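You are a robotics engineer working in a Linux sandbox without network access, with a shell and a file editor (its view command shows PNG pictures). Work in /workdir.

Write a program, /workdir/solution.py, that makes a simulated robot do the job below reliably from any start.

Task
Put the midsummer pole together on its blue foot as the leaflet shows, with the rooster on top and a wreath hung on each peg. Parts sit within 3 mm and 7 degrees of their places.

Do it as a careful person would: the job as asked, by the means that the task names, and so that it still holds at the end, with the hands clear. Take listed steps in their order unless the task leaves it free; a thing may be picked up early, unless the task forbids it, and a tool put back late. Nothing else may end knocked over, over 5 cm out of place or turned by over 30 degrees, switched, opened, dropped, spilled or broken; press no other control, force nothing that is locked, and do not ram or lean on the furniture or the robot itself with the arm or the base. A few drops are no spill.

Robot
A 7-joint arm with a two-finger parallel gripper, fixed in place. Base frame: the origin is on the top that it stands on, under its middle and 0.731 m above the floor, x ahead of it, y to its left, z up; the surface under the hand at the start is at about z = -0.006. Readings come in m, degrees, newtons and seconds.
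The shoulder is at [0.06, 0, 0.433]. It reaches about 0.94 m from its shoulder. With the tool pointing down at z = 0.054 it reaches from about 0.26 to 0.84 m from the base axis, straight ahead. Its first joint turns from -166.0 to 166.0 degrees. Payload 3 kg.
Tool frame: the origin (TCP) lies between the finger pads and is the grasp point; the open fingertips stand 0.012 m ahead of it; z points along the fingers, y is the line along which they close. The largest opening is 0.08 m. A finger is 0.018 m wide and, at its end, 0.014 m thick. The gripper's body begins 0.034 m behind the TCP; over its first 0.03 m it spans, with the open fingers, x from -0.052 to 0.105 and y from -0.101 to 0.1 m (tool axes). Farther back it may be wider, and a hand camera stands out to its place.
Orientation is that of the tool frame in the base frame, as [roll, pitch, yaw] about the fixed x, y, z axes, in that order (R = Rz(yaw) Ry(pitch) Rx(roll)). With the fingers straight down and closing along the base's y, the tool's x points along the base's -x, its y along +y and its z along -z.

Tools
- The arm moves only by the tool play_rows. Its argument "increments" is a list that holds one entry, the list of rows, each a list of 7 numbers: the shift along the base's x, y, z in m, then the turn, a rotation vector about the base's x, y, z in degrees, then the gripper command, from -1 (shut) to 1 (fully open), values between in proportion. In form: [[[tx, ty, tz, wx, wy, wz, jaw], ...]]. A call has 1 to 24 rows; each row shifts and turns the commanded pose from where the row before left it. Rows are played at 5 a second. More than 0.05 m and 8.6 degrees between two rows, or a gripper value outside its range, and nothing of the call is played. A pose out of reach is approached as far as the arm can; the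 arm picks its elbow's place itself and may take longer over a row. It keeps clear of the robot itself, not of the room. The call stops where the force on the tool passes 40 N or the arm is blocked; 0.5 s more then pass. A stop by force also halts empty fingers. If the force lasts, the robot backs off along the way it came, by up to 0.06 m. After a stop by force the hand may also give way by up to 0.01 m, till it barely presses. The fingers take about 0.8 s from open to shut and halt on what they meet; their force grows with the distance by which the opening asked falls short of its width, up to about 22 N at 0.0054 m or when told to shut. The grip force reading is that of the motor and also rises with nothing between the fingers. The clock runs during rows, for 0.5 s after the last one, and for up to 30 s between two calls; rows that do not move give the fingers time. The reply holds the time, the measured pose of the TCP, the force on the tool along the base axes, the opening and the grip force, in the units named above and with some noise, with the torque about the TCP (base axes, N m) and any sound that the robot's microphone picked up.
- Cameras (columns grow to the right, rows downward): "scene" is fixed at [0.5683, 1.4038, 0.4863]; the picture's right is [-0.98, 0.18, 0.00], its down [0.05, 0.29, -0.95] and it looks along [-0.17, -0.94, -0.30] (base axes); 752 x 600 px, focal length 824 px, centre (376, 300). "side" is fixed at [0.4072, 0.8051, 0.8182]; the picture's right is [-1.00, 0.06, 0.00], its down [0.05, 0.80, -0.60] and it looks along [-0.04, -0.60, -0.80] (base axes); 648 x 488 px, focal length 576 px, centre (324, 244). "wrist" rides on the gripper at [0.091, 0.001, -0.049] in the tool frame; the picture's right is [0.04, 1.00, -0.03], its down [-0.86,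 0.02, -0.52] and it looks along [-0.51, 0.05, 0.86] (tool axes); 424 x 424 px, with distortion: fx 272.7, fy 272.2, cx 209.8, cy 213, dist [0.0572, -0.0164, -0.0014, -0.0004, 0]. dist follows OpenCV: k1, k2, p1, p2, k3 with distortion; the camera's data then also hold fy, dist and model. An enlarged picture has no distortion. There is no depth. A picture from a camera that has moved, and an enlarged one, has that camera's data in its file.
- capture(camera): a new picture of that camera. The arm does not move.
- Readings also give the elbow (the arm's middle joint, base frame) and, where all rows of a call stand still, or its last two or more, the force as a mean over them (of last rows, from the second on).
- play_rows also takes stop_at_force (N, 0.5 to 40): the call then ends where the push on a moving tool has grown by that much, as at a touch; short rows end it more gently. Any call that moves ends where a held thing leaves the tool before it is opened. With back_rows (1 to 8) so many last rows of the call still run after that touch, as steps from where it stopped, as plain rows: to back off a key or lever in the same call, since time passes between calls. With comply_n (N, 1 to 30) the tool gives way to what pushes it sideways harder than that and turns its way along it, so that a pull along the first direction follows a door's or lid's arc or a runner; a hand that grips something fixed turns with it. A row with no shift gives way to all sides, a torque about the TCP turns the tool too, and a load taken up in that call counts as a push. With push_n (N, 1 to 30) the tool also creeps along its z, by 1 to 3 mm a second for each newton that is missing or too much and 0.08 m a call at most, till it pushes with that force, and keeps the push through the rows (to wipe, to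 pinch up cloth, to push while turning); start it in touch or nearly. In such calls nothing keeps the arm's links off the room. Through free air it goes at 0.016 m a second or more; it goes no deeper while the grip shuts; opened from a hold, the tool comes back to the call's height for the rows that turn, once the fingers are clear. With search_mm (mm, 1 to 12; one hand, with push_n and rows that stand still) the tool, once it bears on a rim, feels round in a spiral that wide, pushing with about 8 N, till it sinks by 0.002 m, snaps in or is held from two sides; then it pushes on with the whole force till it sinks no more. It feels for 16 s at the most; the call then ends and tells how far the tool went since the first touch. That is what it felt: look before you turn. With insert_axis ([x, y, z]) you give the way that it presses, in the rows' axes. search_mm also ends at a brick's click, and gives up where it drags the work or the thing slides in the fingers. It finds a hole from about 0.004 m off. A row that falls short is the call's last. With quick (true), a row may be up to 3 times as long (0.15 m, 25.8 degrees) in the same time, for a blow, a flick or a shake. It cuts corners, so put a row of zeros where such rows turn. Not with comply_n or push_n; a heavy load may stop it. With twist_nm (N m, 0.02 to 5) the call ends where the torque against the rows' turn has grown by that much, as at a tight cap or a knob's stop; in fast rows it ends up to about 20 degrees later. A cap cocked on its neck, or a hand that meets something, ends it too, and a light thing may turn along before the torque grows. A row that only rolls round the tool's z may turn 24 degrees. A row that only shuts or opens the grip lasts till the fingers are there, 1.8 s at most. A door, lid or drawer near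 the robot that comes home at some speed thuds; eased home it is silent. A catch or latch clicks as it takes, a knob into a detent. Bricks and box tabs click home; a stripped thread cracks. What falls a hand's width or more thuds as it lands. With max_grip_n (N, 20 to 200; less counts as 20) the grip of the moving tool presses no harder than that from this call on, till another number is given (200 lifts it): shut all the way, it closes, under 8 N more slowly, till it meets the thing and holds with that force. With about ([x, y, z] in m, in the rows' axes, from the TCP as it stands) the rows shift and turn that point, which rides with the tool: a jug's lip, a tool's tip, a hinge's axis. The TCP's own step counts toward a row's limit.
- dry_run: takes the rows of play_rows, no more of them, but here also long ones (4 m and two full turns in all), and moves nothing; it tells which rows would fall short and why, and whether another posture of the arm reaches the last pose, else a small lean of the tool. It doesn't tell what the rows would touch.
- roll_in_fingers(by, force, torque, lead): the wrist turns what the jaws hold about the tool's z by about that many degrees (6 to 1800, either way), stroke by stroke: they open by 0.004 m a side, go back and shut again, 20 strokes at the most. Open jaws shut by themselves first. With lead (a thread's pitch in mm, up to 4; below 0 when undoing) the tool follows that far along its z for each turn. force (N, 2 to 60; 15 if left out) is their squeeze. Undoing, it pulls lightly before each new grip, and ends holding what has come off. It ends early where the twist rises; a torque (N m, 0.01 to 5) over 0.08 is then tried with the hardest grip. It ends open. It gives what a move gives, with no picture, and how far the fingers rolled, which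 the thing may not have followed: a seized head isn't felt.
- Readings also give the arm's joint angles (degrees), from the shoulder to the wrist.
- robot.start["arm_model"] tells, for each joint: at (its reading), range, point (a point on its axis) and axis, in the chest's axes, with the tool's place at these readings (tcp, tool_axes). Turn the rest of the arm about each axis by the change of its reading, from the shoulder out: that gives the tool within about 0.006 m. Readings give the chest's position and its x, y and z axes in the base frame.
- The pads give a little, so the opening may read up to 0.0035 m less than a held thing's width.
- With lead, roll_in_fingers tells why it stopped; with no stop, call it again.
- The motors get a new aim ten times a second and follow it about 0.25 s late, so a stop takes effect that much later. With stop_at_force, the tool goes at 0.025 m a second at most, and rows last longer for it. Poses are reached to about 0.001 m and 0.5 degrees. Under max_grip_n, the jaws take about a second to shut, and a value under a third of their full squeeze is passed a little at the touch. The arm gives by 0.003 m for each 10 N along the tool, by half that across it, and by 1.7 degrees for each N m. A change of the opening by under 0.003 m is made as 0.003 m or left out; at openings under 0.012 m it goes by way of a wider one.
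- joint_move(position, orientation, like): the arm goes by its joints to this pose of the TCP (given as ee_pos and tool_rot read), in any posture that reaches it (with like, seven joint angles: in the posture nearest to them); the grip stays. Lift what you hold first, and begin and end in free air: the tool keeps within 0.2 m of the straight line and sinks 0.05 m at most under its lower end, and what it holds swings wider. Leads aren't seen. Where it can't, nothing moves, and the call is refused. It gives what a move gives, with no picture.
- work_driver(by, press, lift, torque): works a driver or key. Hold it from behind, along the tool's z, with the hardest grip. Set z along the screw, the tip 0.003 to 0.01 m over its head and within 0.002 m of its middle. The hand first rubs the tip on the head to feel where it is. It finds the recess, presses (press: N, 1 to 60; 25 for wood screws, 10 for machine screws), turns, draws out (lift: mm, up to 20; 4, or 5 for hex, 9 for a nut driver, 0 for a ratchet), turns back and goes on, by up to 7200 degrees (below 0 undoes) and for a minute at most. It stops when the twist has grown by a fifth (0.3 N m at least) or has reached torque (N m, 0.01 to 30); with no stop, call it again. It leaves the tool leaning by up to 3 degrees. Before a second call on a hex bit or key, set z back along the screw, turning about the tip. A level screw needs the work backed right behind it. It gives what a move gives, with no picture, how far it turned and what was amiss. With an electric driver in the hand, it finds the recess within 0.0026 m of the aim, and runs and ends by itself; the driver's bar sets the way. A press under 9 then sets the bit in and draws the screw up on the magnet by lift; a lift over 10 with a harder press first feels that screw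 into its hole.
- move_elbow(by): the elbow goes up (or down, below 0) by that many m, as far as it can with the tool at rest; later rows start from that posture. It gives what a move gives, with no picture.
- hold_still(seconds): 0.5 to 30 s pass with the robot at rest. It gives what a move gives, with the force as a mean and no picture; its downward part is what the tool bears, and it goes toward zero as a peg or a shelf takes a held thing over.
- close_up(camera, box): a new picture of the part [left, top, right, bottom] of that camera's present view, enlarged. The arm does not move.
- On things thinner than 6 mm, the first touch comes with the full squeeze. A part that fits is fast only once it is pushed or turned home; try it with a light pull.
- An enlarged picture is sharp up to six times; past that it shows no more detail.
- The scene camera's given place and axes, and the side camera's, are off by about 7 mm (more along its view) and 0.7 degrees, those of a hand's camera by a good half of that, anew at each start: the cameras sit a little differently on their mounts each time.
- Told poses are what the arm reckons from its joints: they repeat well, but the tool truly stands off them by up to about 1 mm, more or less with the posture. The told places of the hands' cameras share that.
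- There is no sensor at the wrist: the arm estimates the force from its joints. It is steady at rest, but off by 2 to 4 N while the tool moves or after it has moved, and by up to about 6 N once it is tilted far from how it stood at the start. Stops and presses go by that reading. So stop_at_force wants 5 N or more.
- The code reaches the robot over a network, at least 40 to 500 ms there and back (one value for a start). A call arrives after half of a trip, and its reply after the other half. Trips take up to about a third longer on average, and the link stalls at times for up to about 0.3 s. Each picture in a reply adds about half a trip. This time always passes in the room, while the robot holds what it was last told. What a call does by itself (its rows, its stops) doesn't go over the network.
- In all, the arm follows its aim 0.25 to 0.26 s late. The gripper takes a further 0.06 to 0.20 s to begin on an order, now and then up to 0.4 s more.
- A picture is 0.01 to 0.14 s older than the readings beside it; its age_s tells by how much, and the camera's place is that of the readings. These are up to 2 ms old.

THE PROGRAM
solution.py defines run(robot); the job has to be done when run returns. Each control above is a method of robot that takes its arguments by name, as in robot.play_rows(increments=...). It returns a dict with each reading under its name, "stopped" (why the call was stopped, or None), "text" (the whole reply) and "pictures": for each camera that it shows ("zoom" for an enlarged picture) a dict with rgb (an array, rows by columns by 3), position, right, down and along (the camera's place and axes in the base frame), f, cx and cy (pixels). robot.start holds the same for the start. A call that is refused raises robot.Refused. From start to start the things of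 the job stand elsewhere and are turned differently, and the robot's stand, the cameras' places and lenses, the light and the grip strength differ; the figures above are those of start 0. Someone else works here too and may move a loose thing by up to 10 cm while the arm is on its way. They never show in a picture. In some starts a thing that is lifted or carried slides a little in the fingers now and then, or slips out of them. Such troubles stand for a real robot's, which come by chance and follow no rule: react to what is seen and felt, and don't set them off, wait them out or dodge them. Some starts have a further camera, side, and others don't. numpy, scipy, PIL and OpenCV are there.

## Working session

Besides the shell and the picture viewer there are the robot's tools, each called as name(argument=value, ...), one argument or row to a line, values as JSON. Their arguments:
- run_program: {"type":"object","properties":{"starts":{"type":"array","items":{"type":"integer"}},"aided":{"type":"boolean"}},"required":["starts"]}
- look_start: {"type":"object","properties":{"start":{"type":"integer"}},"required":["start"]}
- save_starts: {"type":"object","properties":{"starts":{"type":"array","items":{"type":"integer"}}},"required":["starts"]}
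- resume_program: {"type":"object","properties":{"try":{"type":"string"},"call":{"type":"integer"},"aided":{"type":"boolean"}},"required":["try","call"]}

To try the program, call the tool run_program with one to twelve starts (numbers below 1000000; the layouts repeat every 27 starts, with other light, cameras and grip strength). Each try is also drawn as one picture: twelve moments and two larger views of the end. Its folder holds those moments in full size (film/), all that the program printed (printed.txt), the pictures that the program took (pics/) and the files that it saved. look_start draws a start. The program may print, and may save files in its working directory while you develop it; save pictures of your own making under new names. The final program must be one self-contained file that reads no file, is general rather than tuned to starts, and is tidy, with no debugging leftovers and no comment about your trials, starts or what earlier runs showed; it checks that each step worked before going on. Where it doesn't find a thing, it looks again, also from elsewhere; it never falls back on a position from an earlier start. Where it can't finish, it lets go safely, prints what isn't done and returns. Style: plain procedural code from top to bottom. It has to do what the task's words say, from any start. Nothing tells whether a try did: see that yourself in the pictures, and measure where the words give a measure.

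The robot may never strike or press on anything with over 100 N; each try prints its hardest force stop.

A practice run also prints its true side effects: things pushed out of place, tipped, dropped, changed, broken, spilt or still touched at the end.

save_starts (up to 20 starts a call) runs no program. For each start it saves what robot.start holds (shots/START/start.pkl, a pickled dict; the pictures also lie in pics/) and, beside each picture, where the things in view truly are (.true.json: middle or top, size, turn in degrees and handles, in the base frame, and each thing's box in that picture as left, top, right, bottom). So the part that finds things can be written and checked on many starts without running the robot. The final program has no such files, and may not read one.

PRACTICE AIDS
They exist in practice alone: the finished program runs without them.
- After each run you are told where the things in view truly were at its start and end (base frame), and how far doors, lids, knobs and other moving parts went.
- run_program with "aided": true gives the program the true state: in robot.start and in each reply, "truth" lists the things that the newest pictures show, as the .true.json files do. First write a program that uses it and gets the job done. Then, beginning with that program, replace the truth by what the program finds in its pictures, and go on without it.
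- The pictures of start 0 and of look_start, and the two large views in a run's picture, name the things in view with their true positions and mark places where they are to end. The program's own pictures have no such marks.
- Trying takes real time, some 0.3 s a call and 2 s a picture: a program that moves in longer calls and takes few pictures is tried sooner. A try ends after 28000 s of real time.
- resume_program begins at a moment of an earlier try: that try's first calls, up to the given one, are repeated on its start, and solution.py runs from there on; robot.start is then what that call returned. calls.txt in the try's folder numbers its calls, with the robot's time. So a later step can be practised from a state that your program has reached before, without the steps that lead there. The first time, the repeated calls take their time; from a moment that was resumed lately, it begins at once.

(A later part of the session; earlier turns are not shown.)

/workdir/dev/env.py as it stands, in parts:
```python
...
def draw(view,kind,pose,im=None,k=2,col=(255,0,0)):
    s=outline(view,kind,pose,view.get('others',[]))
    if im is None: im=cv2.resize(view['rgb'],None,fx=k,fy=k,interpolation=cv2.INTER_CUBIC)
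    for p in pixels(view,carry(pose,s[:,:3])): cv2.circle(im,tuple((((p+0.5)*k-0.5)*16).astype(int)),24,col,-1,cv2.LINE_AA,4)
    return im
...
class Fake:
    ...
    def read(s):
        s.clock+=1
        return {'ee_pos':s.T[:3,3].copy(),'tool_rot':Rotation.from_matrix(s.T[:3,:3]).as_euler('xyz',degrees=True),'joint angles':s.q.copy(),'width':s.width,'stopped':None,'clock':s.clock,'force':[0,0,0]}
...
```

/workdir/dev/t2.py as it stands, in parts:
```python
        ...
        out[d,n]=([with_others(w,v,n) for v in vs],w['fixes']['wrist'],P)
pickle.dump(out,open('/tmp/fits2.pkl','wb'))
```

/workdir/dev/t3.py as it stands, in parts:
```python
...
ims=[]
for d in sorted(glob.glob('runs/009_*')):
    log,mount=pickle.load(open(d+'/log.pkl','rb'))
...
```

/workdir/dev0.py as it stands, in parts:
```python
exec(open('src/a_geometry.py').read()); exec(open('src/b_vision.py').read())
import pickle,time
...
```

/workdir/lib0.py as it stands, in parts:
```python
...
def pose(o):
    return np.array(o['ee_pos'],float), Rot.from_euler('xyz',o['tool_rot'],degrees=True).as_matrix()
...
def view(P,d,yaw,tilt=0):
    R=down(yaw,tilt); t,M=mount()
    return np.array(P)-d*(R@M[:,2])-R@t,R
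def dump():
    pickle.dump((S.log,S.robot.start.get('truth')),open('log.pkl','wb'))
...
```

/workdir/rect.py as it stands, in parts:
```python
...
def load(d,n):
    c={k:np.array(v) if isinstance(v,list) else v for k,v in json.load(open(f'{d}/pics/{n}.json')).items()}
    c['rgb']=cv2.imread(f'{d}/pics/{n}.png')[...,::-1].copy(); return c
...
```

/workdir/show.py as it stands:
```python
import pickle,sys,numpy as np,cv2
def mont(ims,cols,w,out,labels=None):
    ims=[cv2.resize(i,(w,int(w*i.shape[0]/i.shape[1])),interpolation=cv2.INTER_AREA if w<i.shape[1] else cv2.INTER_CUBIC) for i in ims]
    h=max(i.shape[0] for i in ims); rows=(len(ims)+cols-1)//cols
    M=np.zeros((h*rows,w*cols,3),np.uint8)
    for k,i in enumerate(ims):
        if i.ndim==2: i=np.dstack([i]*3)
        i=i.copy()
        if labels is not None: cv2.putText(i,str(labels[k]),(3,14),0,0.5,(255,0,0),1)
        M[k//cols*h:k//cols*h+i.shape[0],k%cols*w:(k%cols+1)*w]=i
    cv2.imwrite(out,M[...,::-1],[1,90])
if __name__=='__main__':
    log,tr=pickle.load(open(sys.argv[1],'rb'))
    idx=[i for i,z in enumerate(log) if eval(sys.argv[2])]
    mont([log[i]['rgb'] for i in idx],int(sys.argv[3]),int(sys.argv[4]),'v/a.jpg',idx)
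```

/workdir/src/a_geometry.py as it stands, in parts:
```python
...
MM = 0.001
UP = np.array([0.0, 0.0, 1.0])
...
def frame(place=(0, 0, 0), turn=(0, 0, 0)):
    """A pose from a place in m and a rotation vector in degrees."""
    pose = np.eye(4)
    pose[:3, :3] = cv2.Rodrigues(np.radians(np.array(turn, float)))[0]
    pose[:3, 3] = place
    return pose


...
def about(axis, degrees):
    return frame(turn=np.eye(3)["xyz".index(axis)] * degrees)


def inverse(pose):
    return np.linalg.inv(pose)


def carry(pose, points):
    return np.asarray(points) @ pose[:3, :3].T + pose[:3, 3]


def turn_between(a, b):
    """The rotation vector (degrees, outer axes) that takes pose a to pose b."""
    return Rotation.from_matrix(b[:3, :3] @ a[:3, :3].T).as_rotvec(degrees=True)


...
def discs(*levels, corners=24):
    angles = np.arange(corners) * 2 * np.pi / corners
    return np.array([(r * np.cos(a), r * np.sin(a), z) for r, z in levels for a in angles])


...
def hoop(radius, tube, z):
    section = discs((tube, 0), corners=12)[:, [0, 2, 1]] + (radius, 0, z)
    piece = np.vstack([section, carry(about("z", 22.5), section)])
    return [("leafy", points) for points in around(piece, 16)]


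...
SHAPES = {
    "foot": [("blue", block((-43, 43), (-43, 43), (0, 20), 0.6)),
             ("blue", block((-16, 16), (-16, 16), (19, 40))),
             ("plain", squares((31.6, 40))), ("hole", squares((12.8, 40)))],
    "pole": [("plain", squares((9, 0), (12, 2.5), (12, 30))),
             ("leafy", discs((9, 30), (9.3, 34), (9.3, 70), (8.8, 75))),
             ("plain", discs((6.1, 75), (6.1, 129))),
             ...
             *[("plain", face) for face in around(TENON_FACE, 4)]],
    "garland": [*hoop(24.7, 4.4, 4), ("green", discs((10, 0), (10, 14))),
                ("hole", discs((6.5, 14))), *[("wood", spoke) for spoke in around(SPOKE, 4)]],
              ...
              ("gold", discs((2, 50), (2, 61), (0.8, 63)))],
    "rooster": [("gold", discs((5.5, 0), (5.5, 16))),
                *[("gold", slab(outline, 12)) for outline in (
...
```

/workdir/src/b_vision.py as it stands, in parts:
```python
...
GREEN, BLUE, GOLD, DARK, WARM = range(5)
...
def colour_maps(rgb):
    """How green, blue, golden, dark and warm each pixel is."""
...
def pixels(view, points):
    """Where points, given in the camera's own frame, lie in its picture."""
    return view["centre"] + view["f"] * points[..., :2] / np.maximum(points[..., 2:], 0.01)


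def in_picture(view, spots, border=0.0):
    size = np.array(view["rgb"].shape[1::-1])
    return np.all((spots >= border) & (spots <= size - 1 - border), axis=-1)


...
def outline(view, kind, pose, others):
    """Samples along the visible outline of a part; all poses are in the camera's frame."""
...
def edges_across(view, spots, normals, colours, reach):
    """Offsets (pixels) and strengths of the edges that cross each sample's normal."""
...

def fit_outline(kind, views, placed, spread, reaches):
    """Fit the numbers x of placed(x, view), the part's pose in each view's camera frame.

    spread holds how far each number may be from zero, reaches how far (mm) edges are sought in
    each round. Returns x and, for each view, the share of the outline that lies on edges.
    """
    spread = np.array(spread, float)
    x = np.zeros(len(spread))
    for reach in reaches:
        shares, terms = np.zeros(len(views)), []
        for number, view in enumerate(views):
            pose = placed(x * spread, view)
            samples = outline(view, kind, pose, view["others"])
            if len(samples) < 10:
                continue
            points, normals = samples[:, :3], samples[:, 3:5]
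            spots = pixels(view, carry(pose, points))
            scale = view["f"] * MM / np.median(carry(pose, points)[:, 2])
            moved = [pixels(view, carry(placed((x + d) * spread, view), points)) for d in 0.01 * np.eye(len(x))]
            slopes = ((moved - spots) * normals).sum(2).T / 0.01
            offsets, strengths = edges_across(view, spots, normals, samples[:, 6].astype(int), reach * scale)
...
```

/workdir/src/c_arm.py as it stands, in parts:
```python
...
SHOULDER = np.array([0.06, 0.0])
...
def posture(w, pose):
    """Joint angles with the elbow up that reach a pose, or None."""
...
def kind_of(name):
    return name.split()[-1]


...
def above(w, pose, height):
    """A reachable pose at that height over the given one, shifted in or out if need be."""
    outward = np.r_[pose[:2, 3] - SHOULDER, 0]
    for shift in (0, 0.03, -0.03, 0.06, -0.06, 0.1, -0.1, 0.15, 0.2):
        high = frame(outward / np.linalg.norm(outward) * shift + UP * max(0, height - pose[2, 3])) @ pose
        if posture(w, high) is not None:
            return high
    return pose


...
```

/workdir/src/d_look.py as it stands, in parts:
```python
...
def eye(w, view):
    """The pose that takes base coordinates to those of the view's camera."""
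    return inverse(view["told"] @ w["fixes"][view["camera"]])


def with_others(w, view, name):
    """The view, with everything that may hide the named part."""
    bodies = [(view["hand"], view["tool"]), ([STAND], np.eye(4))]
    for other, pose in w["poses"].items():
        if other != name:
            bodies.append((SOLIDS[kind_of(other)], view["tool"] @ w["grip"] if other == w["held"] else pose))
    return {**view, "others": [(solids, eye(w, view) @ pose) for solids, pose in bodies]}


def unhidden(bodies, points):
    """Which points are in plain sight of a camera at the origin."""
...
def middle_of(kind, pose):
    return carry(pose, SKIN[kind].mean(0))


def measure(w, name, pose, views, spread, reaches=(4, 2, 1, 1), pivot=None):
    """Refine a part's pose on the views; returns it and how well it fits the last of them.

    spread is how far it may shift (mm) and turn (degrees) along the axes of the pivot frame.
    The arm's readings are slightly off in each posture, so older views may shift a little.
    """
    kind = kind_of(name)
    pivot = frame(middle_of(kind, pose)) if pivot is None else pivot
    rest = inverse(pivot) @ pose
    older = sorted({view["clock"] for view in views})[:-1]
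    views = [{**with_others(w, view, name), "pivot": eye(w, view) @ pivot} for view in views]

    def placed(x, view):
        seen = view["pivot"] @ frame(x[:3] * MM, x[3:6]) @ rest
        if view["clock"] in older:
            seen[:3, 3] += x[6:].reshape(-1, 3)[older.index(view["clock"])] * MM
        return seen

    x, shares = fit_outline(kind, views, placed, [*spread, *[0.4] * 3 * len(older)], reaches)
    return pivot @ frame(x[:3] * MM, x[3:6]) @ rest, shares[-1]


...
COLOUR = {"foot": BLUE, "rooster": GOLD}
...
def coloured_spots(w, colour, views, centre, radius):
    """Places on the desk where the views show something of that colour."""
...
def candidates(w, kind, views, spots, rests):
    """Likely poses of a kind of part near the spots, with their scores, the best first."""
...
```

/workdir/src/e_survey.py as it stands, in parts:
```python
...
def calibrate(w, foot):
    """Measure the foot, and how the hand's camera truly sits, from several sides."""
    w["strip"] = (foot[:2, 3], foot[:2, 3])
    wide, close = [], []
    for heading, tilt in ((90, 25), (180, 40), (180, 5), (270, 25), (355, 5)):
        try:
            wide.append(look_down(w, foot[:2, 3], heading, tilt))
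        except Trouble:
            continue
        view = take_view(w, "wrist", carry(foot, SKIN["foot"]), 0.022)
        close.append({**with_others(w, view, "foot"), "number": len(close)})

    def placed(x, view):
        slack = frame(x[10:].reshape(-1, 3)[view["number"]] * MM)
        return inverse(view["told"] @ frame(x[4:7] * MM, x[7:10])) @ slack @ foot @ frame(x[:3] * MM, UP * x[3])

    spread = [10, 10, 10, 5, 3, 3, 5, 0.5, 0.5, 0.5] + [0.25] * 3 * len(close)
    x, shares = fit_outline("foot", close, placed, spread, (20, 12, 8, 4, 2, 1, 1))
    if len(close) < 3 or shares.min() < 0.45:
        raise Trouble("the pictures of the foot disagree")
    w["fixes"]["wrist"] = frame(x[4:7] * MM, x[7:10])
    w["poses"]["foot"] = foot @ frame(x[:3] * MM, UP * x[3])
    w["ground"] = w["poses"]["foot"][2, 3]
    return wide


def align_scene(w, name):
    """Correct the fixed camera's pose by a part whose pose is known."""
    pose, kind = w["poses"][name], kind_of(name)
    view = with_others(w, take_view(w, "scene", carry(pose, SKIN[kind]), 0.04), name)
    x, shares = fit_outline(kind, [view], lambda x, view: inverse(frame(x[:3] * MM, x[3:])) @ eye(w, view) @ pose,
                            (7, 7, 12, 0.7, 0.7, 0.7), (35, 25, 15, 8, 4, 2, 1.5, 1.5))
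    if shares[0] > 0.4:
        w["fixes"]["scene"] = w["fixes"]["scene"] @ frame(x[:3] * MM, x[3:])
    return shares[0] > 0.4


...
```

```bash
cd /workdir && python3 - <<'E'
p='src/c_arm.py'; s=open(p).read()
s=s.replace('''    """A reachable pose at that height over the given one, shifted in or out if need be."""
    outward = np.r_[pose[:2, 3] - SHOULDER, 0]
    for shift in (0, 0.03, -0.03, 0.06, -0.06, 0.1, -0.1, 0.15, 0.2):
        high = frame(outward / np.linalg.norm(outward) * shift + UP * max(0, height - pose[2, 3])) @ pose
        if posture(w, high) is not None:
            return high
''','''    """A reachable pose at that height over the given one, shifted or rolled if need be."""
    outward = np.r_[pose[:2, 3] - SHOULDER, 0]
    for shift, roll in product((0, 0.03, -0.03, 0.06, -0.06, 0.1, -0.1, 0.15, 0.2), (0, 25, -25)):
        way = outward / np.linalg.norm(outward) * shift + UP * max(0, height - pose[2, 3])
        high = frame(way) @ pose @ about("z", roll)
        if posture(w, high) is not None:
            return high
''')
open(p,'w').write(s)
E
cat > dev/t6.py <<'E'
exec(open('dev/env.py').read())
for d in sorted(glob.glob('runs/010_*')):
    log,w=pickle.load(open(d+'/log.pkl','rb')); tr=log[0]['truth']
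    w['poses']={'foot':w['poses']['foot']}
    views=[v for v in log if v['tag']=='wide']
    t=time.time(); print(d,len(views),'foot',(w['poses']['foot'][:3,3]-tr['foot'][:3,3])*1000)
    sp={c:coloured_spots(w,c,views,w['poses']['foot'][:2,3],0.45) for c in (GREEN,GOLD)}
    def near(p):
        n=min(tr,key=lambda n:np.linalg.norm(middle_of(kind_of(n),tr[n])[:2]-p[:2])); return '%s@%d'%(n[:4],1000*np.linalg.norm(middle_of(kind_of(n),tr[n])[:2]-p[:2]))
    for c in sp: print('  spots',len(sp[c]),' '.join(near(p) for p in sp[c][:12]))
    for kind in ('pole','garland','crossbar','spire','rooster','wreath'):
        c=candidates(w,kind,views,sp[COLOUR.get(kind,GREEN)],[0])
        print('  %-8s'%kind,' '.join('%.2f %s'%(a,near(middle_of(kind,b))) for a,b,_ in c[:5]),'%.1f'%(time.time()-t))
E
python3 - < dev/t6.py
```

```text
runs/010_start0 11 foot [-0.86 -0.96 -0.58]
  spots 12 garl@0 cros@48 cros@56 cros@1 spir@0 firs@5 seco@2 pole@1 roos@256 roos@318 roos@284 pole@208
  spots 30 spir@182 roos@2 garl@288 garl@273 spir@63 spir@60 spir@98 spir@120 roos@183 roos@110 garl@177 garl@69
  pole     0.50 pole@2 0.36 firs@13 0.31 seco@20 0.29 cros@31 0.28 spir@2 0.4
  garland  0.64 garl@2 0.20 spir@1 0.19 cros@55 0.19 cros@53 0.17 cros@3 0.5
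  crossbar 0.74 cros@2 0.64 cros@24 0.64 cros@15 0.24 seco@42 0.21 firs@45 5.0
  spire    0.66 spir@1 0.49 cros@72 0.45 cros@52 0.40 firs@14 0.40 cros@1 5.1
  rooster  0.42 roos@1 0.18 garl@275 0.16 spir@179 0.13 spir@40 0.13 garl@159 6.0
  wreath   0.72 firs@0 0.59 seco@1 0.40 cros@20 0.40 spir@1 0.39 cros@23 6.4
runs/010_start21 11 foot [ 0.45  0.56 -0.04]
  spots 14 garl@3 cros@54 cros@56 spir@3 pole@1 firs@7 seco@3 spir@165 spir@184 spir@252 spir@239 spir@369
  spots 30 roos@1 spir@173 cros@109 garl@99 garl@98 garl@45 spir@66 cros@93 garl@153 garl@200 spir@25 garl@139
  pole     0.65 pole@0 0.41 cros@64 0.38 firs@5 0.34 seco@11 0.25 cros@28 0.3
  garland  0.61 garl@2 0.26 cros@59 0.23 spir@1 0.23 cros@52 0.18 spir@205 0.4
  crossbar 0.70 cros@17 0.52 cros@16 0.27 seco@30 0.25 firs@39 0.17 spir@4 3.6
  spire    0.73 spir@0 0.50 cros@68 0.46 firs@10 0.44 seco@2 0.42 cros@68 3.7
  rooster  0.62 roos@0 0.08 garl@185 0.07 spir@209 0.07 spir@35 0.07 spir@49 4.3
  wreath   0.66 seco@0 0.65 firs@1 0.45 cros@65 0.37 cros@43 0.35 spir@9 4.6
runs/010_start3 11 foot [-0.07 -0.15 -0.43]
  spots 25 cros@55 cros@56 cros@12 spir@3 garl@8 pole@1 spir@251 spir@223 firs@0 seco@7 spir@279 spir@301
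  spots 30 roos@2 spir@38 spir@51 garl@283 garl@301 cros@117 cros@110 spir@138 firs@87 garl@231 cros@206 garl@237
  pole     0.58 pole@1 0.33 seco@18 0.32 firs@19 0.25 cros@2 0.24 spir@4 0.3
  garland  0.50 garl@3 0.22 spir@20 0.18 cros@61 0.17 spir@266 0.15 cros@53 0.5
  crossbar 0.53 cros@2 0.48 cros@25 0.44 cros@26 0.26 seco@34 0.25 spir@273 5.8
  spire    0.79 spir@3 0.42 cros@58 0.41 cros@70 0.40 seco@14 0.37 firs@8 6.0
  rooster  0.56 roos@1 0.21 spir@19 0.20 spir@21 0.14 spir@127 0.14 seco@74 6.6
  wreath   0.67 firs@1 0.67 seco@0 0.49 spir@2 0.32 cros@46 0.27 cros@64 7.0
runs/010_start9 11 foot [-0.46 -0.13 -0.49]
  spots 12 cros@1 cros@50 cros@52 spir@4 garl@6 firs@3 seco@14 pole@2 spir@216 spir@261 spir@235 spir@211
  spots 30 roos@7 spir@132 spir@64 cros@186 garl@48 spir@92 spir@146 spir@129 cros@53 foot@127 foot@143 seco@132
  pole     0.47 pole@2 0.32 firs@8 0.25 cros@67 0.25 seco@23 0.24 cros@34 0.4
  garland  0.36 garl@2 0.20 spir@3 0.19 cros@53 0.18 cros@52 0.18 cros@2 0.4
  crossbar 0.77 cros@3 0.70 cros@15 0.64 cros@14 0.24 seco@24 0.21 firs@45 4.2
  spire    0.64 spir@1 0.41 cros@66 0.39 cros@49 0.37 cros@2 0.36 firs@9 4.3
  rooster  0.35 roos@3 0.10 spir@82 0.10 spir@141 0.09 cros@54 0.09 spir@113 5.0
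  wreath   0.60 firs@1 0.59 seco@1 0.43 cros@57 0.42 cros@35 0.41 cros@53 5.3
```

```bash
cd /workdir && cat > dev/t7.py <<'E'
exec(open('dev/env.py').read())
ims=[]
for d in sorted(glob.glob('runs/010_*')):
    log,w=pickle.load(open(d+'/log.pkl','rb')); tr=log[0]['truth']
    views=[v for v in log if v['tag']=='wide']
    c=w['poses']['foot'][:2,3]
    ticks=np.arange(-0.42,0.42,0.002); grid=np.stack(np.meshgrid(c[0]+ticks,c[1]+ticks),-1)
    pts=np.dstack([grid,np.full(grid.shape[:2],w['ground']+0.012)])
    dev=[];cols=[];blue=[]
    for v in views:
        loc=carry(eye(w,v),pts); sp=pixels(v,loc).astype(np.float32)
        o=cv2.remap(v['rgb'],sp,None,cv2.INTER_LINEAR,borderMode=cv2.BORDER_REPLICATE)
        ok=in_picture(v,sp)&unhidden([(v['hand'],eye(w,v)@v['tool'])],loc.reshape(-1,3)).reshape(loc.shape[:2])
        dd=np.linalg.norm(o.astype(float)-cv2.medianBlur(o,41),axis=2)
        dev.append(np.where(ok,np.clip(dd/40,0,1),np.nan)); cols.append(np.where(ok[...,None],o,np.nan)); blue.append(np.where(ok,colour_maps(o)[...,BLUE],np.nan))
    import warnings; warnings.simplefilter('ignore')
    a=np.nan_to_num(np.nanmedian(cols,0)).astype(np.uint8)
    b=cv2.GaussianBlur(np.nan_to_num(np.nanmean(dev,0)),(0,0),1.5)
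    bl=np.nan_to_num(np.nanmin(blue,0))
    m=np.dstack([b*255]*3).astype(np.uint8); m[b>0.65]=(255,0,0); m[bl>0.6]=(0,0,255)
    ims+=[a,m]
mont(ims,4,450,'v/a.jpg')
E
python3 - < dev/t7.py
```

```text
(no output)
```

View /workdir/v/a.jpg

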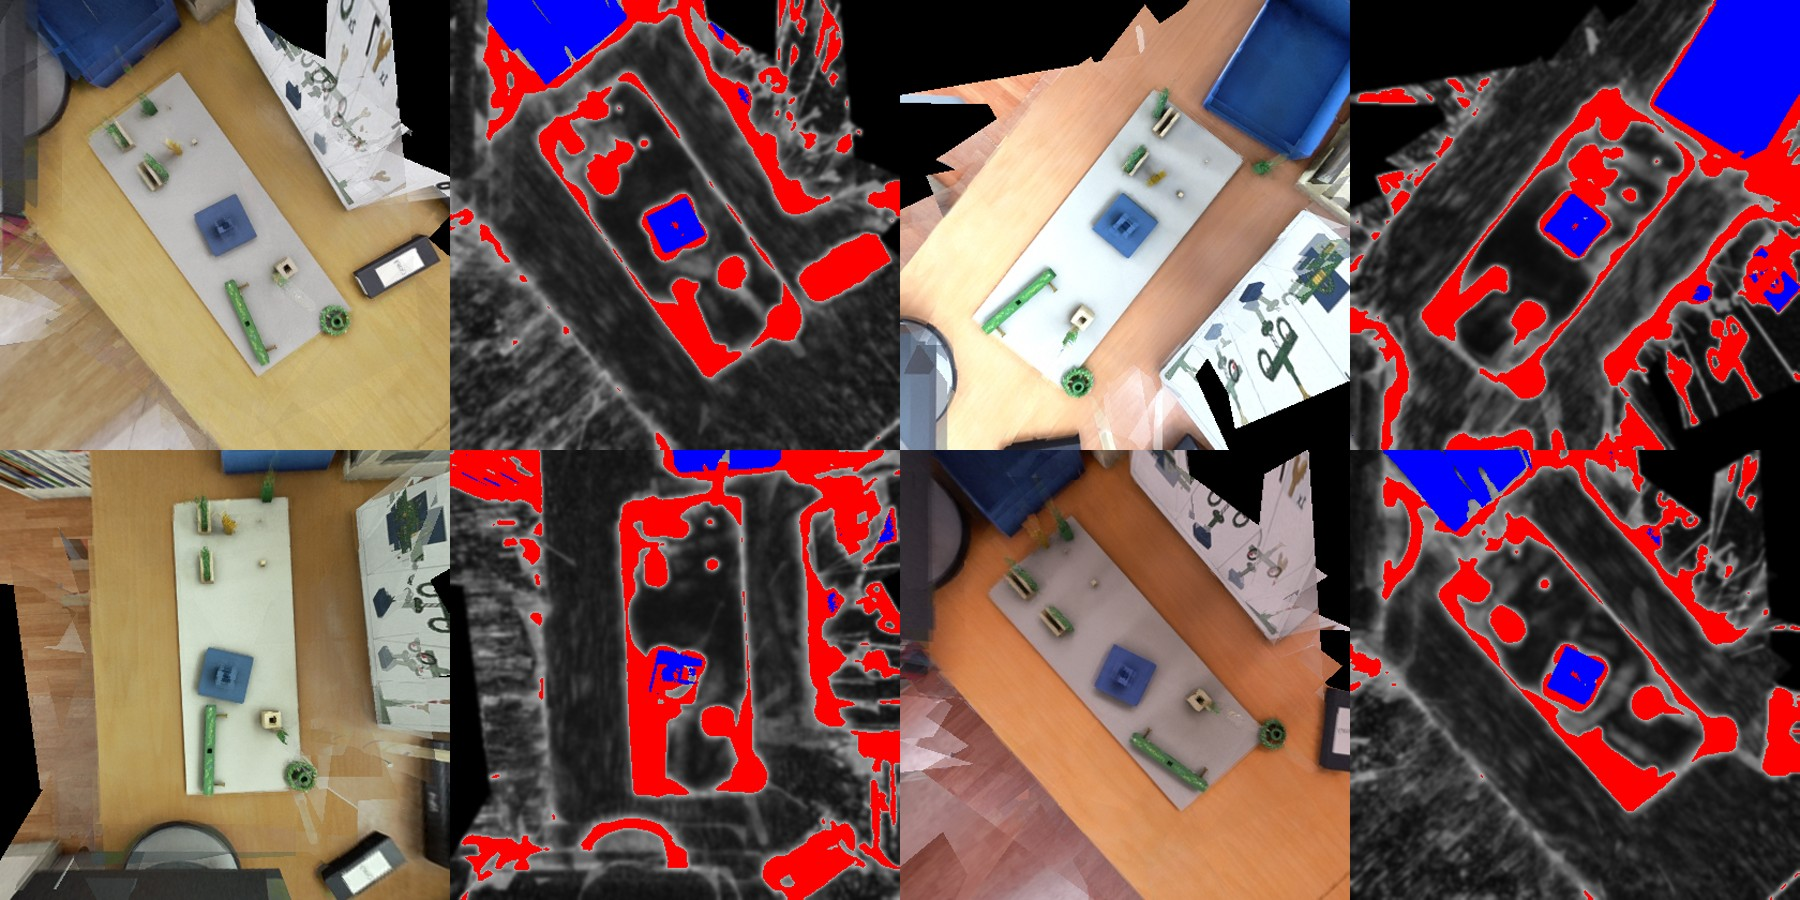

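```bash
cd /workdir && cat > dev/t8.py <<'E'
exec(open('dev/env.py').read())
import collections
res=collections.defaultdict(list); ims=[]
old=pickle.load(open('/tmp/fits2.pkl','rb'))
for d in sorted(glob.glob('runs/009_*')+glob.glob('runs/010_*')):
    log,w=pickle.load(open(d+'/log.pkl','rb')); tr=log[0]['truth']
    if '009' in d: w=dict(held=None,fixes=dict(wrist=old[d,'foot'][1]),poses={'foot':old[d,'foot'][2]},ground=old[d,'foot'][2][2,3])
    foot=w['poses']['foot']; w['poses']=dict(tr); print(d,'foot',(foot[:3,3]-tr['foot'][:3,3])*1000,end=' ')
    for n in tr:
        vs=[v for v in log if v['tag']==(n if n!='foot' else 'calib')]; T=tr[n].copy(); k=kind_of(n)
        if not vs: continue
        P,s=measure(w,n,T,vs,[5,5,.3,.1,.1,5])
        print('| %s'%n[:4],((middle_of(k,P)-middle_of(k,T))*1000).round(1),turn_between(T,P)[2].round(0),round(s,2),end=' ')
        for v in vs:
            v=with_others(w,v,n); Q=eye(w,v)@P; S=outline(v,k,Q,v['others']); pts=carry(Q,S[:,:3]); sc=v['f']*MM/pts[:,2]
            o,st=edges_across(v,pixels(v,pts),S[:,3:5],S[:,6].astype(int),2*np.median(sc)); o=o/sc[:,None]
            vo=st*np.exp(-.5*(o/1.2)**2); b=vo.argmax(1); i=np.arange(len(b))
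            for idx,off,q,p in zip(S[:,5],o[i,b],vo[i,b],S[:,:3]):
                idx=int(idx)
                if k in('wreath','garland') and idx<16: idx='out' if np.hypot(*p[:2])>(0.0222 if k=='wreath' else 0.0247) else 'in'
                if q>0.2: res[k,str(idx)].append(off)
    print()
for k,v in sorted(res.items()): print(k,len(v),np.percentile(v,[16,50,84]))
E
python3 - < dev/t8.py
```

```text
runs/009_start1 foot [ 0.31 -0.01 -0.52] | foot [ 0.3 -0.1 -0.4] 0.0 0.76 | pole [-0.  -0.1  0.6] -0.0 0.83 | garl [-0.5  0.6 -0.3] -1.0 0.57 | cros [ 0.6 -2.   1.1] 1.0 0.83 | spir [-0.8  0.1  0.6] -0.0 0.82 | roos [-0.4  0.6  0.2] -0.0 0.64 | firs [-0.1  0.4  0.1] 0.0 0.66 | seco [1.  1.4 0.1] 1.0 0.72 
runs/009_start24 foot [-0.13 -0.33 -0.63] | foot [-0.1 -0.6 -0.4] 0.0 0.68 | pole [-1.  -0.1 -0.3] 1.0 0.7 | garl [-0.2  1.1 -0.7] 1.0 0.56 | cros [2.3 1.  0.3] 0.0 0.72 | spir [-0.1  1.2 -1.2] 1.0 0.84 | roos [-1.3  1.3 -0.6] 1.0 0.6 | firs [-1.4 -1.  -0.4] -1.0 0.76 | seco [ 0.2  1.2 -0.7] 0.0 0.69 
runs/009_start6 foot [ 0.39 -0.24 -0.9 ] | foot [ 0.5 -0.2 -0.7] 1.0 0.69 | pole [ 0.5 -0.1  0.2] 1.0 0.62 | garl [ 0.6 -0.4 -0.5] 1.0 0.56 | cros [ 1.7 -0.8  0.7] -0.0 0.76 | spir [ 1.3 -0.7 -0.4] 0.0 0.84 | roos [-0.4  1.4 -0.6] -0.0 0.58 | firs [-0.3 -1.2 -0.2] -1.0 0.79 | seco [-0.5  0.2 -0.1] -0.0 0.68 
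runs/010_start0 foot [-0.86 -0.96 -0.58] | foot [-0.9 -0.8 -0.5] 0.0 0.76 | pole [-0.5  0.4  0.7] 2.0 0.76 | garl [ 0.5 -0.4 -0.1] 0.0 0.56 | cros [-1.7 -2.4  1.1] -0.0 0.72 | spir [-0.6  0.5  0.7] -0.0 0.83 | roos [ 0.2 -1.3  0.2] -1.0 0.59 | firs [-0.1 -1.2  0.3] 0.0 0.72 | seco [ 0.2 -0.3  0.4] 0.0 0.69 
runs/010_start21 foot [ 0.45  0.56 -0.04] | foot [ 0.5  0.7 -0.1] -0.0 0.77 | pole [-0.   0.2  0.9] -1.0 0.77 | cros [ 1.4 -0.4  0.7] 0.0 0.8 
runs/010_start3 foot [-0.07 -0.15 -0.43] | foot [ 0.  -0.2 -0.2] -0.0 0.71 | pole [-1.1 -0.9  0.7] 1.0 0.77 | garl [ 0.5  0.3 -0.2] -0.0 0.51 | cros [ 1.3 -2.1  1.4] 0.0 0.65 | spir [-0.2 -1.1  0.5] -0.0 0.68 | roos [-0.1 -1.7 -0.4] 0.0 0.65 | firs [-1.3  0.3 -0.1] 2.0 0.68 | seco [-0.7 -0.4 -0.1] 1.0 0.77 
runs/010_start9 foot [-0.46 -0.13 -0.49] | foot [-0.3 -0.2 -0.4] -0.0 0.7 | pole [-0.2 -0.2  0.9] -0.0 0.77 | garl [-0.3 -0.5 -0.1] -2.0 0.45 | cros [-0.6 -1.3  1.3] -0.0 0.68 | spir [0.  1.4 0.5] 0.0 0.74 | roos [ 0.1 -0.3  0.1] -0.0 0.41 | firs [ 0.8 -0.5  0. ] -0.0 0.77 | seco [-0.1 -0.8  0.2] -0.0 0.74 
('crossbar', '0') 2285 [-0.44 -0.05  0.65]
('crossbar', '1') 230 [-0.59 -0.04  0.62]
('crossbar', '3') 229 [-0.75 -0.21  0.23]
('crossbar', '4') 185 [-1.2  -0.27  0.71]
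('crossbar', '5') 122 [-0.76 -0.06  0.35]
('crossbar', '6') 94 [-1.04 -0.18  0.58]
('foot', '0') 7366 [-0.41 -0.04  0.21]
('foot', '2') 2852 [-0.16  0.19  0.41]
('foot', '3') 1166 [-0.21 -0.01  0.23]
('garland', '16') 734 [0.19 0.68 1.23]
('garland', '17') 463 [-0.35  0.16  0.79]
('garland', '18') 216 [-0.69  0.03  0.44]
('garland', '19') 198 [-0.94 -0.02  0.43]
('garland', '20') 144 [-0.87 -0.02  0.4 ]
('garland', '21') 188 [-0.55 -0.14  0.38]
('garland', 'in') 1292 [-0.15  0.52  1.16]
('garland', 'out') 2124 [-0.98 -0.3   0.4 ]
('pole', '0') 224 [-0.31  0.21  0.65]
('pole', '1') 681 [-0.2   0.23  0.67]
('pole', '2') 809 [-0.22  0.11  0.38]
('pole', '3') 846 [-0.31  0.08  0.41]
('pole', '4') 431 [-0.31  0.09  0.39]
('pole', '5') 483 [-0.19  0.08  0.38]
('pole', '6') 364 [-0.05  0.11  0.48]
('pole', '7') 331 [-0.16  0.07  0.31]
('rooster', '0') 159 [0.28 0.76 1.37]
('rooster', '1') 386 [-0.43 -0.01  0.76]
('rooster', '2') 354 [-0.79 -0.13  0.42]
('rooster', '3') 205 [-0.4   0.16  1.05]
('rooster', '4') 561 [-0.79 -0.06  0.55]
('spire', '0') 959 [-0.73  0.    0.82]
('spire', '1') 155 [-0.32  0.19  0.75]
('spire', '2') 260 [-0.55  0.13  0.56]
('spire', '3') 362 [-0.74 -0.08  0.36]
('wreath', 'in') 2017 [-0.51  0.14  0.83]
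('wreath', 'out') 2845 [-0.49  0.13  0.88]
```

```bash
cd /workdir && python3 - <<'E'
import re
p='src/b_vision.py'; s=open(p).read()
s=s.replace('def fit_outline(kind, views,','def fit_outline(views,').replace('samples = outline(view, kind, pose, view["others"])','samples = outline(view, view["kind"], pose, view["others"])')
open(p,'w').write(s)
p='src/d_look.py'; s=open(p).read()
s=s.replace('return {**view, "others":','return {**view, "kind": kind_of(name), "others":').replace('fit_outline(kind, views','fit_outline(views')
open(p,'w').write(s)
p='src/e_survey.py'; s=open(p).read()
s=s.replace('fit_outline("foot", close','fit_outline(close').replace('fit_outline(kind, [view]','fit_outline([view]')
open(p,'w').write(s)
E
cat > dev/t9.py <<'E'
exec(open('dev/env.py').read())
import collections
res=collections.defaultdict(list); out={}
old=pickle.load(open('/tmp/fits2.pkl','rb'))
for d in sorted(glob.glob('runs/009_*')+glob.glob('runs/010_*')):
    log,w=pickle.load(open(d+'/log.pkl','rb')); tr=log[0]['truth']
    if '009' in d: w=dict(held=None,fixes=dict(wrist=old[d,'foot'][1]))
    w['poses']=dict(tr); names=list(tr); F=w['fixes']['wrist']
    vs=[]
    for j,n in enumerate(names):
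        vs+=[{**with_others(w,v,n),'j':j} for v in log if v['tag']==(n if n!='foot' else 'calib')]
    for i,v in enumerate(vs): v['i']=i
    def pl(x,v):
        p=x[7:39].reshape(8,4)[v['j']]; sl=x[39:].reshape(-1,2)[v['i']]
        return frame(np.r_[sl,0]*MM)@inverse(v['told']@F@frame(x[:3]*MM,x[3:6]))@frame((p[:3]+(0,0,x[6]))*MM)@frame(tr[names[v['j']]][:3,3],(0,0,p[3]))@frame(-tr[names[v['j']]][:3,3])@tr[names[v['j']]]
    x,sh=fit_outline(vs,pl,[3,3,3,.5,.5,.5,2]+[3,3,.2,3]*8+[.3]*2*len(vs),[4,2,1,1])
    print(d,'F',F[:3,3]*1000,turn_between(np.eye(4),F),'dF',x[:7],'\n  rms xy',np.sqrt((x[7:39].reshape(8,4)[:,:2]**2).mean()).round(2),'slack',x[39:].std().round(2),'share',sh.mean().round(2),'z',x[7:39].reshape(8,4)[:,2])
    out[d]=F@frame(x[:3]*MM,x[3:6]),[(v,pl(x,v)) for v in vs]
    for v in vs:
            k=v['kind'];Q=pl(x,v); S=outline(v,k,Q,v['others']); pts=carry(Q,S[:,:3]); sc=v['f']*MM/pts[:,2]
            o,st=edges_across(v,pixels(v,pts),S[:,3:5],S[:,6].astype(int),2*np.median(sc)); o=o/sc[:,None]
            vo=st*np.exp(-.5*(o/1.2)**2); b=vo.argmax(1); i=np.arange(len(b))
            for idx,off,q,p in zip(S[:,5],o[i,b],vo[i,b],S[:,:3]):
                idx=int(idx)
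                if k in('wreath','garland') and idx<16: idx='out' if np.hypot(*p[:2])>(0.0222 if k=='wreath' else 0.0247) else 'in'
                if q>0.2: res[k,str(idx)].append(off)
print(' | '.join(f'{k[0][:4]}{k[1]} {np.percentile(v,[16,50,84])}' for k,v in sorted(res.items())))
pickle.dump(out,open('/tmp/fits3.pkl','wb'))
E
python3 - < dev/t9.py
```

```text
runs/009_start1 F [ 0.65 -2.14 -4.48] [-0.42  0.1  -0.06] dF [-0.22 -0.61  2.44 -0.04 -0.    0.25 -0.86] 
  rms xy 0.46 slack 0.17 share 0.73 z [-0.92  0.22 -0.2   0.64  0.09  0.05  0.05  0.07]
runs/009_start24 F [ 1.23 -4.53  0.99] [-0.53 -0.22 -0.43] dF [-1.31  0.85  1.86  0.18  0.16  0.35 -1.5 ] 
  rms xy 0.57 slack 0.22 share 0.71 z [-0.23  0.13 -0.16  0.29 -0.27  0.05  0.1   0.06]
runs/009_start6 F [ 4.91 -0.6  -0.53] [-0.68 -0.36 -0.5 ] dF [-0.68  1.    1.12  0.17  0.05  0.33 -0.47] 
  rms xy 0.46 slack 0.21 share 0.7 z [-0.55  0.26 -0.18  0.53  0.05 -0.17 -0.02  0.08]
runs/010_start0 F [-1.23 -3.73 -2.54] [ 0.28  0.48 -0.21] dF [ 1.08 -0.81  2.71 -0.06 -0.13 -0.16 -0.63] 
  rms xy 0.88 slack 0.2 share 0.73 z [-1.18  0.25 -0.14  0.65  0.2   0.05  0.07  0.1 ]
runs/010_start21 F [4.36 2.74 5.91] [ 0.67 -0.29 -0.08] dF [-0.3   0.14  1.16  0.07 -0.01  0.32  0.34] 
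  rms xy 0.3 slack 0.2 share 0.79 z [-0.51  0.29  0.    0.22  0.    0.    0.    0.  ]
runs/010_start3 F [-1.58 -0.83  2.3 ] [-0.25  0.6   0.04] dF [ 1.57 -0.72  3.27 -0.02 -0.23 -0.23 -1.35] 
  rms xy 0.5 slack 0.26 share 0.71 z [-0.81  0.34 -0.1   0.65  0.05 -0.09 -0.03 -0.03]
runs/010_start9 F [-3.22  3.27 -1.74] [-0.41  0.59  0.33] dF [ 0.7  -0.59  2.28 -0.03 -0.02 -0.52 -0.49] 
  rms xy 0.53 slack 0.25 share 0.69 z [-0.93  0.37 -0.1   0.56  0.1  -0.01 -0.05  0.06]
cros0 [-0.2  -0.02  0.28] | cros1 [-0.24 -0.04  0.16] | cros3 [-0.61 -0.18  0.16] | cros4 [-0.81 -0.5   0.42] | cros5 [-0.3  -0.01  0.22] | cros6 [-0.61 -0.15  0.29] | foot0 [-0.44 -0.14  0.05] | foot2 [-0.18  0.08  0.37] | foot3 [-0.26 -0.03  0.24] | garl16 [0.33 0.61 0.92] | garl17 [-0.13  0.15  0.54] | garl18 [-0.58  0.08  0.32] | garl19 [-0.58  0.08  0.41] | garl20 [-0.87 -0.01  0.28] | garl21 [-0.48 -0.    0.22] | garlin [0.06 0.68 1.23] | garlout [-1.01 -0.39  0.16] | pole0 [-0.05  0.23  0.69] | pole1 [-0.13  0.23  0.5 ] | pole2 [-0.08  0.13  0.28] | pole3 [-0.11  0.04  0.12] | pole4 [-0.05  0.05  0.12] | pole5 [-0.11  0.05  0.13] | pole6 [-0.01  0.07  0.13] | pole7 [-0.04  0.05  0.14] | roos0 [0.43 0.69 1.  ] | roos1 [-0.37 -0.21  0.15] | roos2 [-0.55 -0.18  0.09] | roos3 [-0.22  0.03  0.22] | roos4 [-0.34 -0.05  0.24] | spir0 [-0.18 -0.03  0.1 ] | spir1 [-0.13  0.23  0.52] | spir2 [0.02 0.11 0.32] | spir3 [-0.15 -0.01  0.11] | wreain [-0.36  0.15  0.61] | wreaout [-0.34  0.11  0.65]
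```

```bash
cd /workdir && python3 - <<'E'
exec(open('dev/env.py').read())
out=pickle.load(open('/tmp/fits3.pkl','rb'))
F,vs=out['runs/010_start0']
ims=[draw(v,v['kind'],Q) for v,Q in [[e for e in vs if e[0]['kind']==k][i] for k,i in (('foot',2),('crossbar',0),('garland',0),('rooster',0),('rooster',1))]]
log,w=pickle.load(open('runs/010_start0/log.pkl','rb'))
v=with_others(w,[v for v in log if v['tag']=='align'][0],'foot')
im=draw(v,'foot',eye(w,v)@w['poses']['foot']); q=(pixels(v,carry(eye(w,v),middle_of('foot',w['poses']['foot'])))*2).astype(int)
ims.append(im[max(0,q[1]-420):q[1]+420,q[0]-420:q[0]+420])
mont(ims,3,640,'v/a.jpg')
E
```

```text
(no output)
```

View /workdir/v/a.jpg

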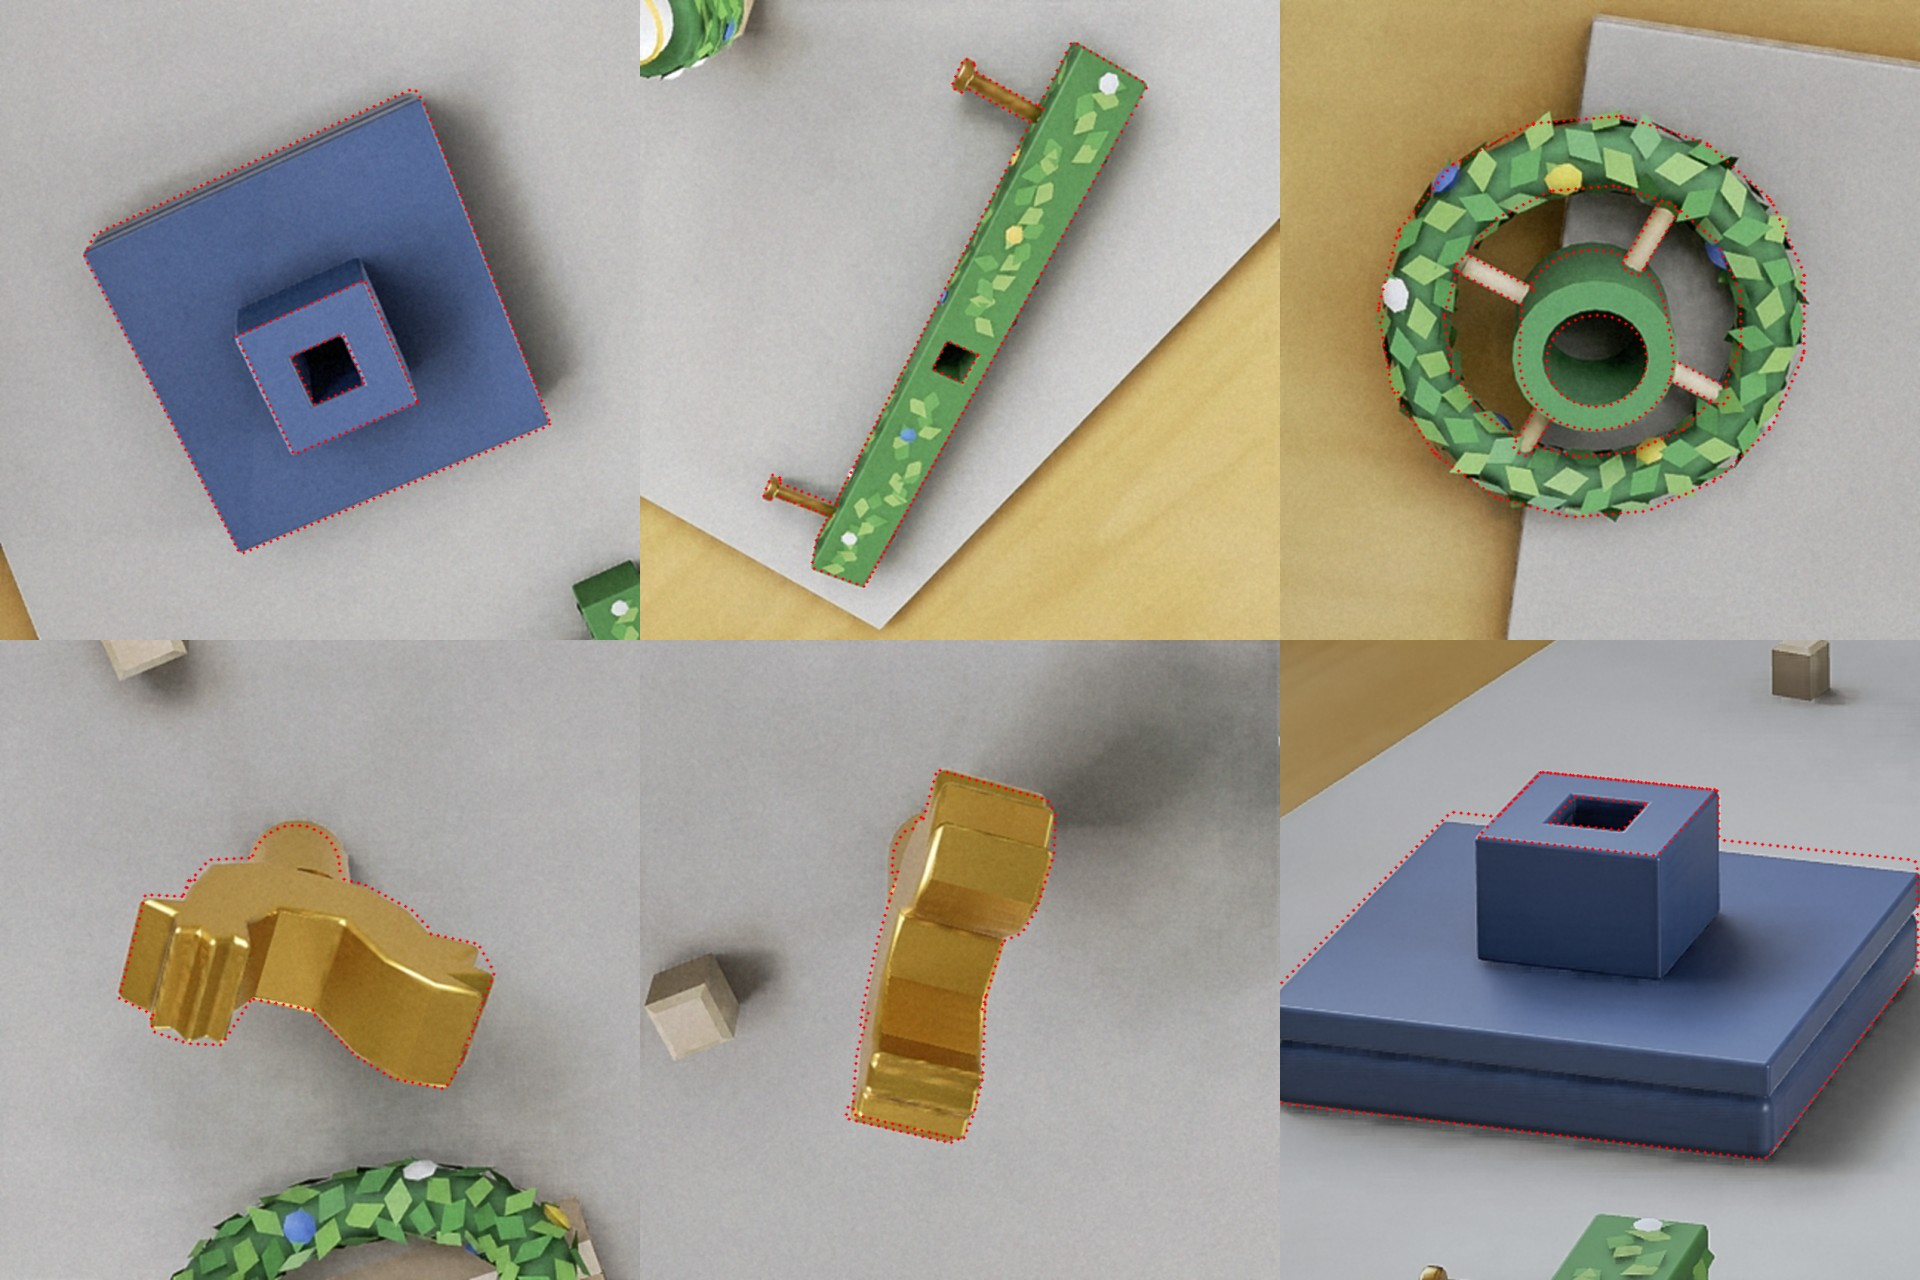

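```bash
cd /workdir && python3 - <<'E'
p='src/a_geometry.py'; s=open(p).read()
s=s.replace('(-43, 43), (0, 20), 0.6)','(-43, 43), (0, 18), 0.4)').replace('(19, 40)','(17, 40)')
s=s.replace('hoop(24.7, 4.4, 4), ("green", discs((10, 0), (10, 14)))','hoop(24, 4.6, 4.2), ("green", discs((10.5, 0), (10.5, 14)))')
s=s.replace('discs((5.5, 0), (5.5, 16))','discs((6.1, 0), (6.1, 16))').replace('discs((9, 30), (9.3, 34), (9.3, 70), (8.8, 75))','discs((9.1, 30), (9.6, 34), (9.6, 70), (9, 75))')
open(p,'w').write(s)
E
python3 - < dev/t9.py
```

```text
runs/009_start1 F [ 0.65 -2.14 -4.48] [-0.42  0.1  -0.06] dF [-0.8   0.37  2.79  0.13  0.13  0.1  -0.02] 
  rms xy 0.36 slack 0.12 share 0.78 z [-0.44  0.14  0.    0.21 -0.01 -0.01  0.05  0.06]
runs/009_start24 F [ 1.23 -4.53  0.99] [-0.53 -0.22 -0.43] dF [-1.93  2.72  2.17  0.49  0.31  0.11 -0.2 ] 
  rms xy 0.39 slack 0.13 share 0.74 z [ 0.15  0.11  0.03 -0.09 -0.27 -0.04  0.07  0.05]
runs/009_start6 F [ 4.91 -0.6  -0.53] [-0.68 -0.36 -0.5 ] dF [-0.94  1.97  1.87  0.37  0.09  0.38  0.04] 
  rms xy 0.31 slack 0.14 share 0.73 z [-0.14  0.23 -0.03  0.22 -0.04 -0.2  -0.02 -0.  ]
runs/010_start0 F [-1.23 -3.73 -2.54] [ 0.28  0.48 -0.21] dF [ 1.29 -0.23  3.16  0.04 -0.18 -0.15 -0.07] 
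  rms xy 0.8 slack 0.15 share 0.77 z [-0.71  0.17  0.05  0.35  0.09 -0.06  0.05  0.06]
runs/010_start21 F [4.36 2.74 5.91] [ 0.67 -0.29 -0.08] dF [-0.73  0.71  1.92  0.16  0.08  0.25  0.78] 
  rms xy 0.2 slack 0.13 share 0.82 z [-0.07  0.18  0.   -0.1   0.    0.    0.    0.  ]
runs/010_start3 F [-1.58 -0.83  2.3 ] [-0.25  0.6   0.04] dF [ 2.37  0.69  3.57  0.23 -0.41 -0.05 -0.29] 
  rms xy 0.35 slack 0.17 share 0.76 z [-0.5   0.27 -0.04  0.29 -0.01 -0.03  0.01  0.  ]
runs/010_start9 F [-3.22  3.27 -1.74] [-0.41  0.59  0.33] dF [ 0.93  0.02  2.88  0.08 -0.08 -0.48 -0.02] 
  rms xy 0.47 slack 0.2 share 0.72 z [-0.47  0.32 -0.02  0.33 -0.03 -0.09 -0.05  0.02]
cros0 [-0.22 -0.05  0.2 ] | cros1 [-0.24 -0.06  0.12] | cros3 [-0.49 -0.19  0.03] | cros4 [-0.6  -0.29  0.14] | cros5 [-0.25 -0.04  0.16] | cros6 [-0.4  -0.15  0.09] | foot0 [-0.31 -0.04  0.09] | foot2 [-0.21  0.08  0.25] | foot3 [-0.21 -0.02  0.1 ] | garl16 [-0.    0.1   0.19] | garl17 [0.03 0.17 0.29] | garl18 [-0.29  0.1   0.51] | garl19 [-0.48  0.07  0.51] | garl20 [-0.58 -0.07  0.39] | garl21 [-0.39  0.03  0.37] | garlin [-0.49  0.08  0.66] | garlout [-0.8  -0.19  0.34] | pole0 [-0.07  0.25  0.81] | pole1 [-0.4  -0.01  0.3 ] | pole2 [-0.1   0.11  0.24] | pole3 [-0.15  0.02  0.08] | pole4 [-0.07  0.04  0.11] | pole5 [-0.06  0.04  0.11] | pole6 [-0.02  0.04  0.12] | pole7 [-0.06  0.03  0.12] | roos0 [-0.06  0.12  0.33] | roos1 [-0.4  -0.21  0.12] | roos2 [-0.6  -0.19  0.04] | roos3 [-0.27  0.04  0.21] | roos4 [-0.39 -0.1   0.12] | spir0 [-0.21 -0.06  0.06] | spir1 [-0.14  0.17  0.48] | spir2 [-0.01  0.08  0.35] | spir3 [-0.15 -0.03  0.11] | wreain [-0.37  0.14  0.59] | wreaout [-0.4   0.06  0.59]
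```

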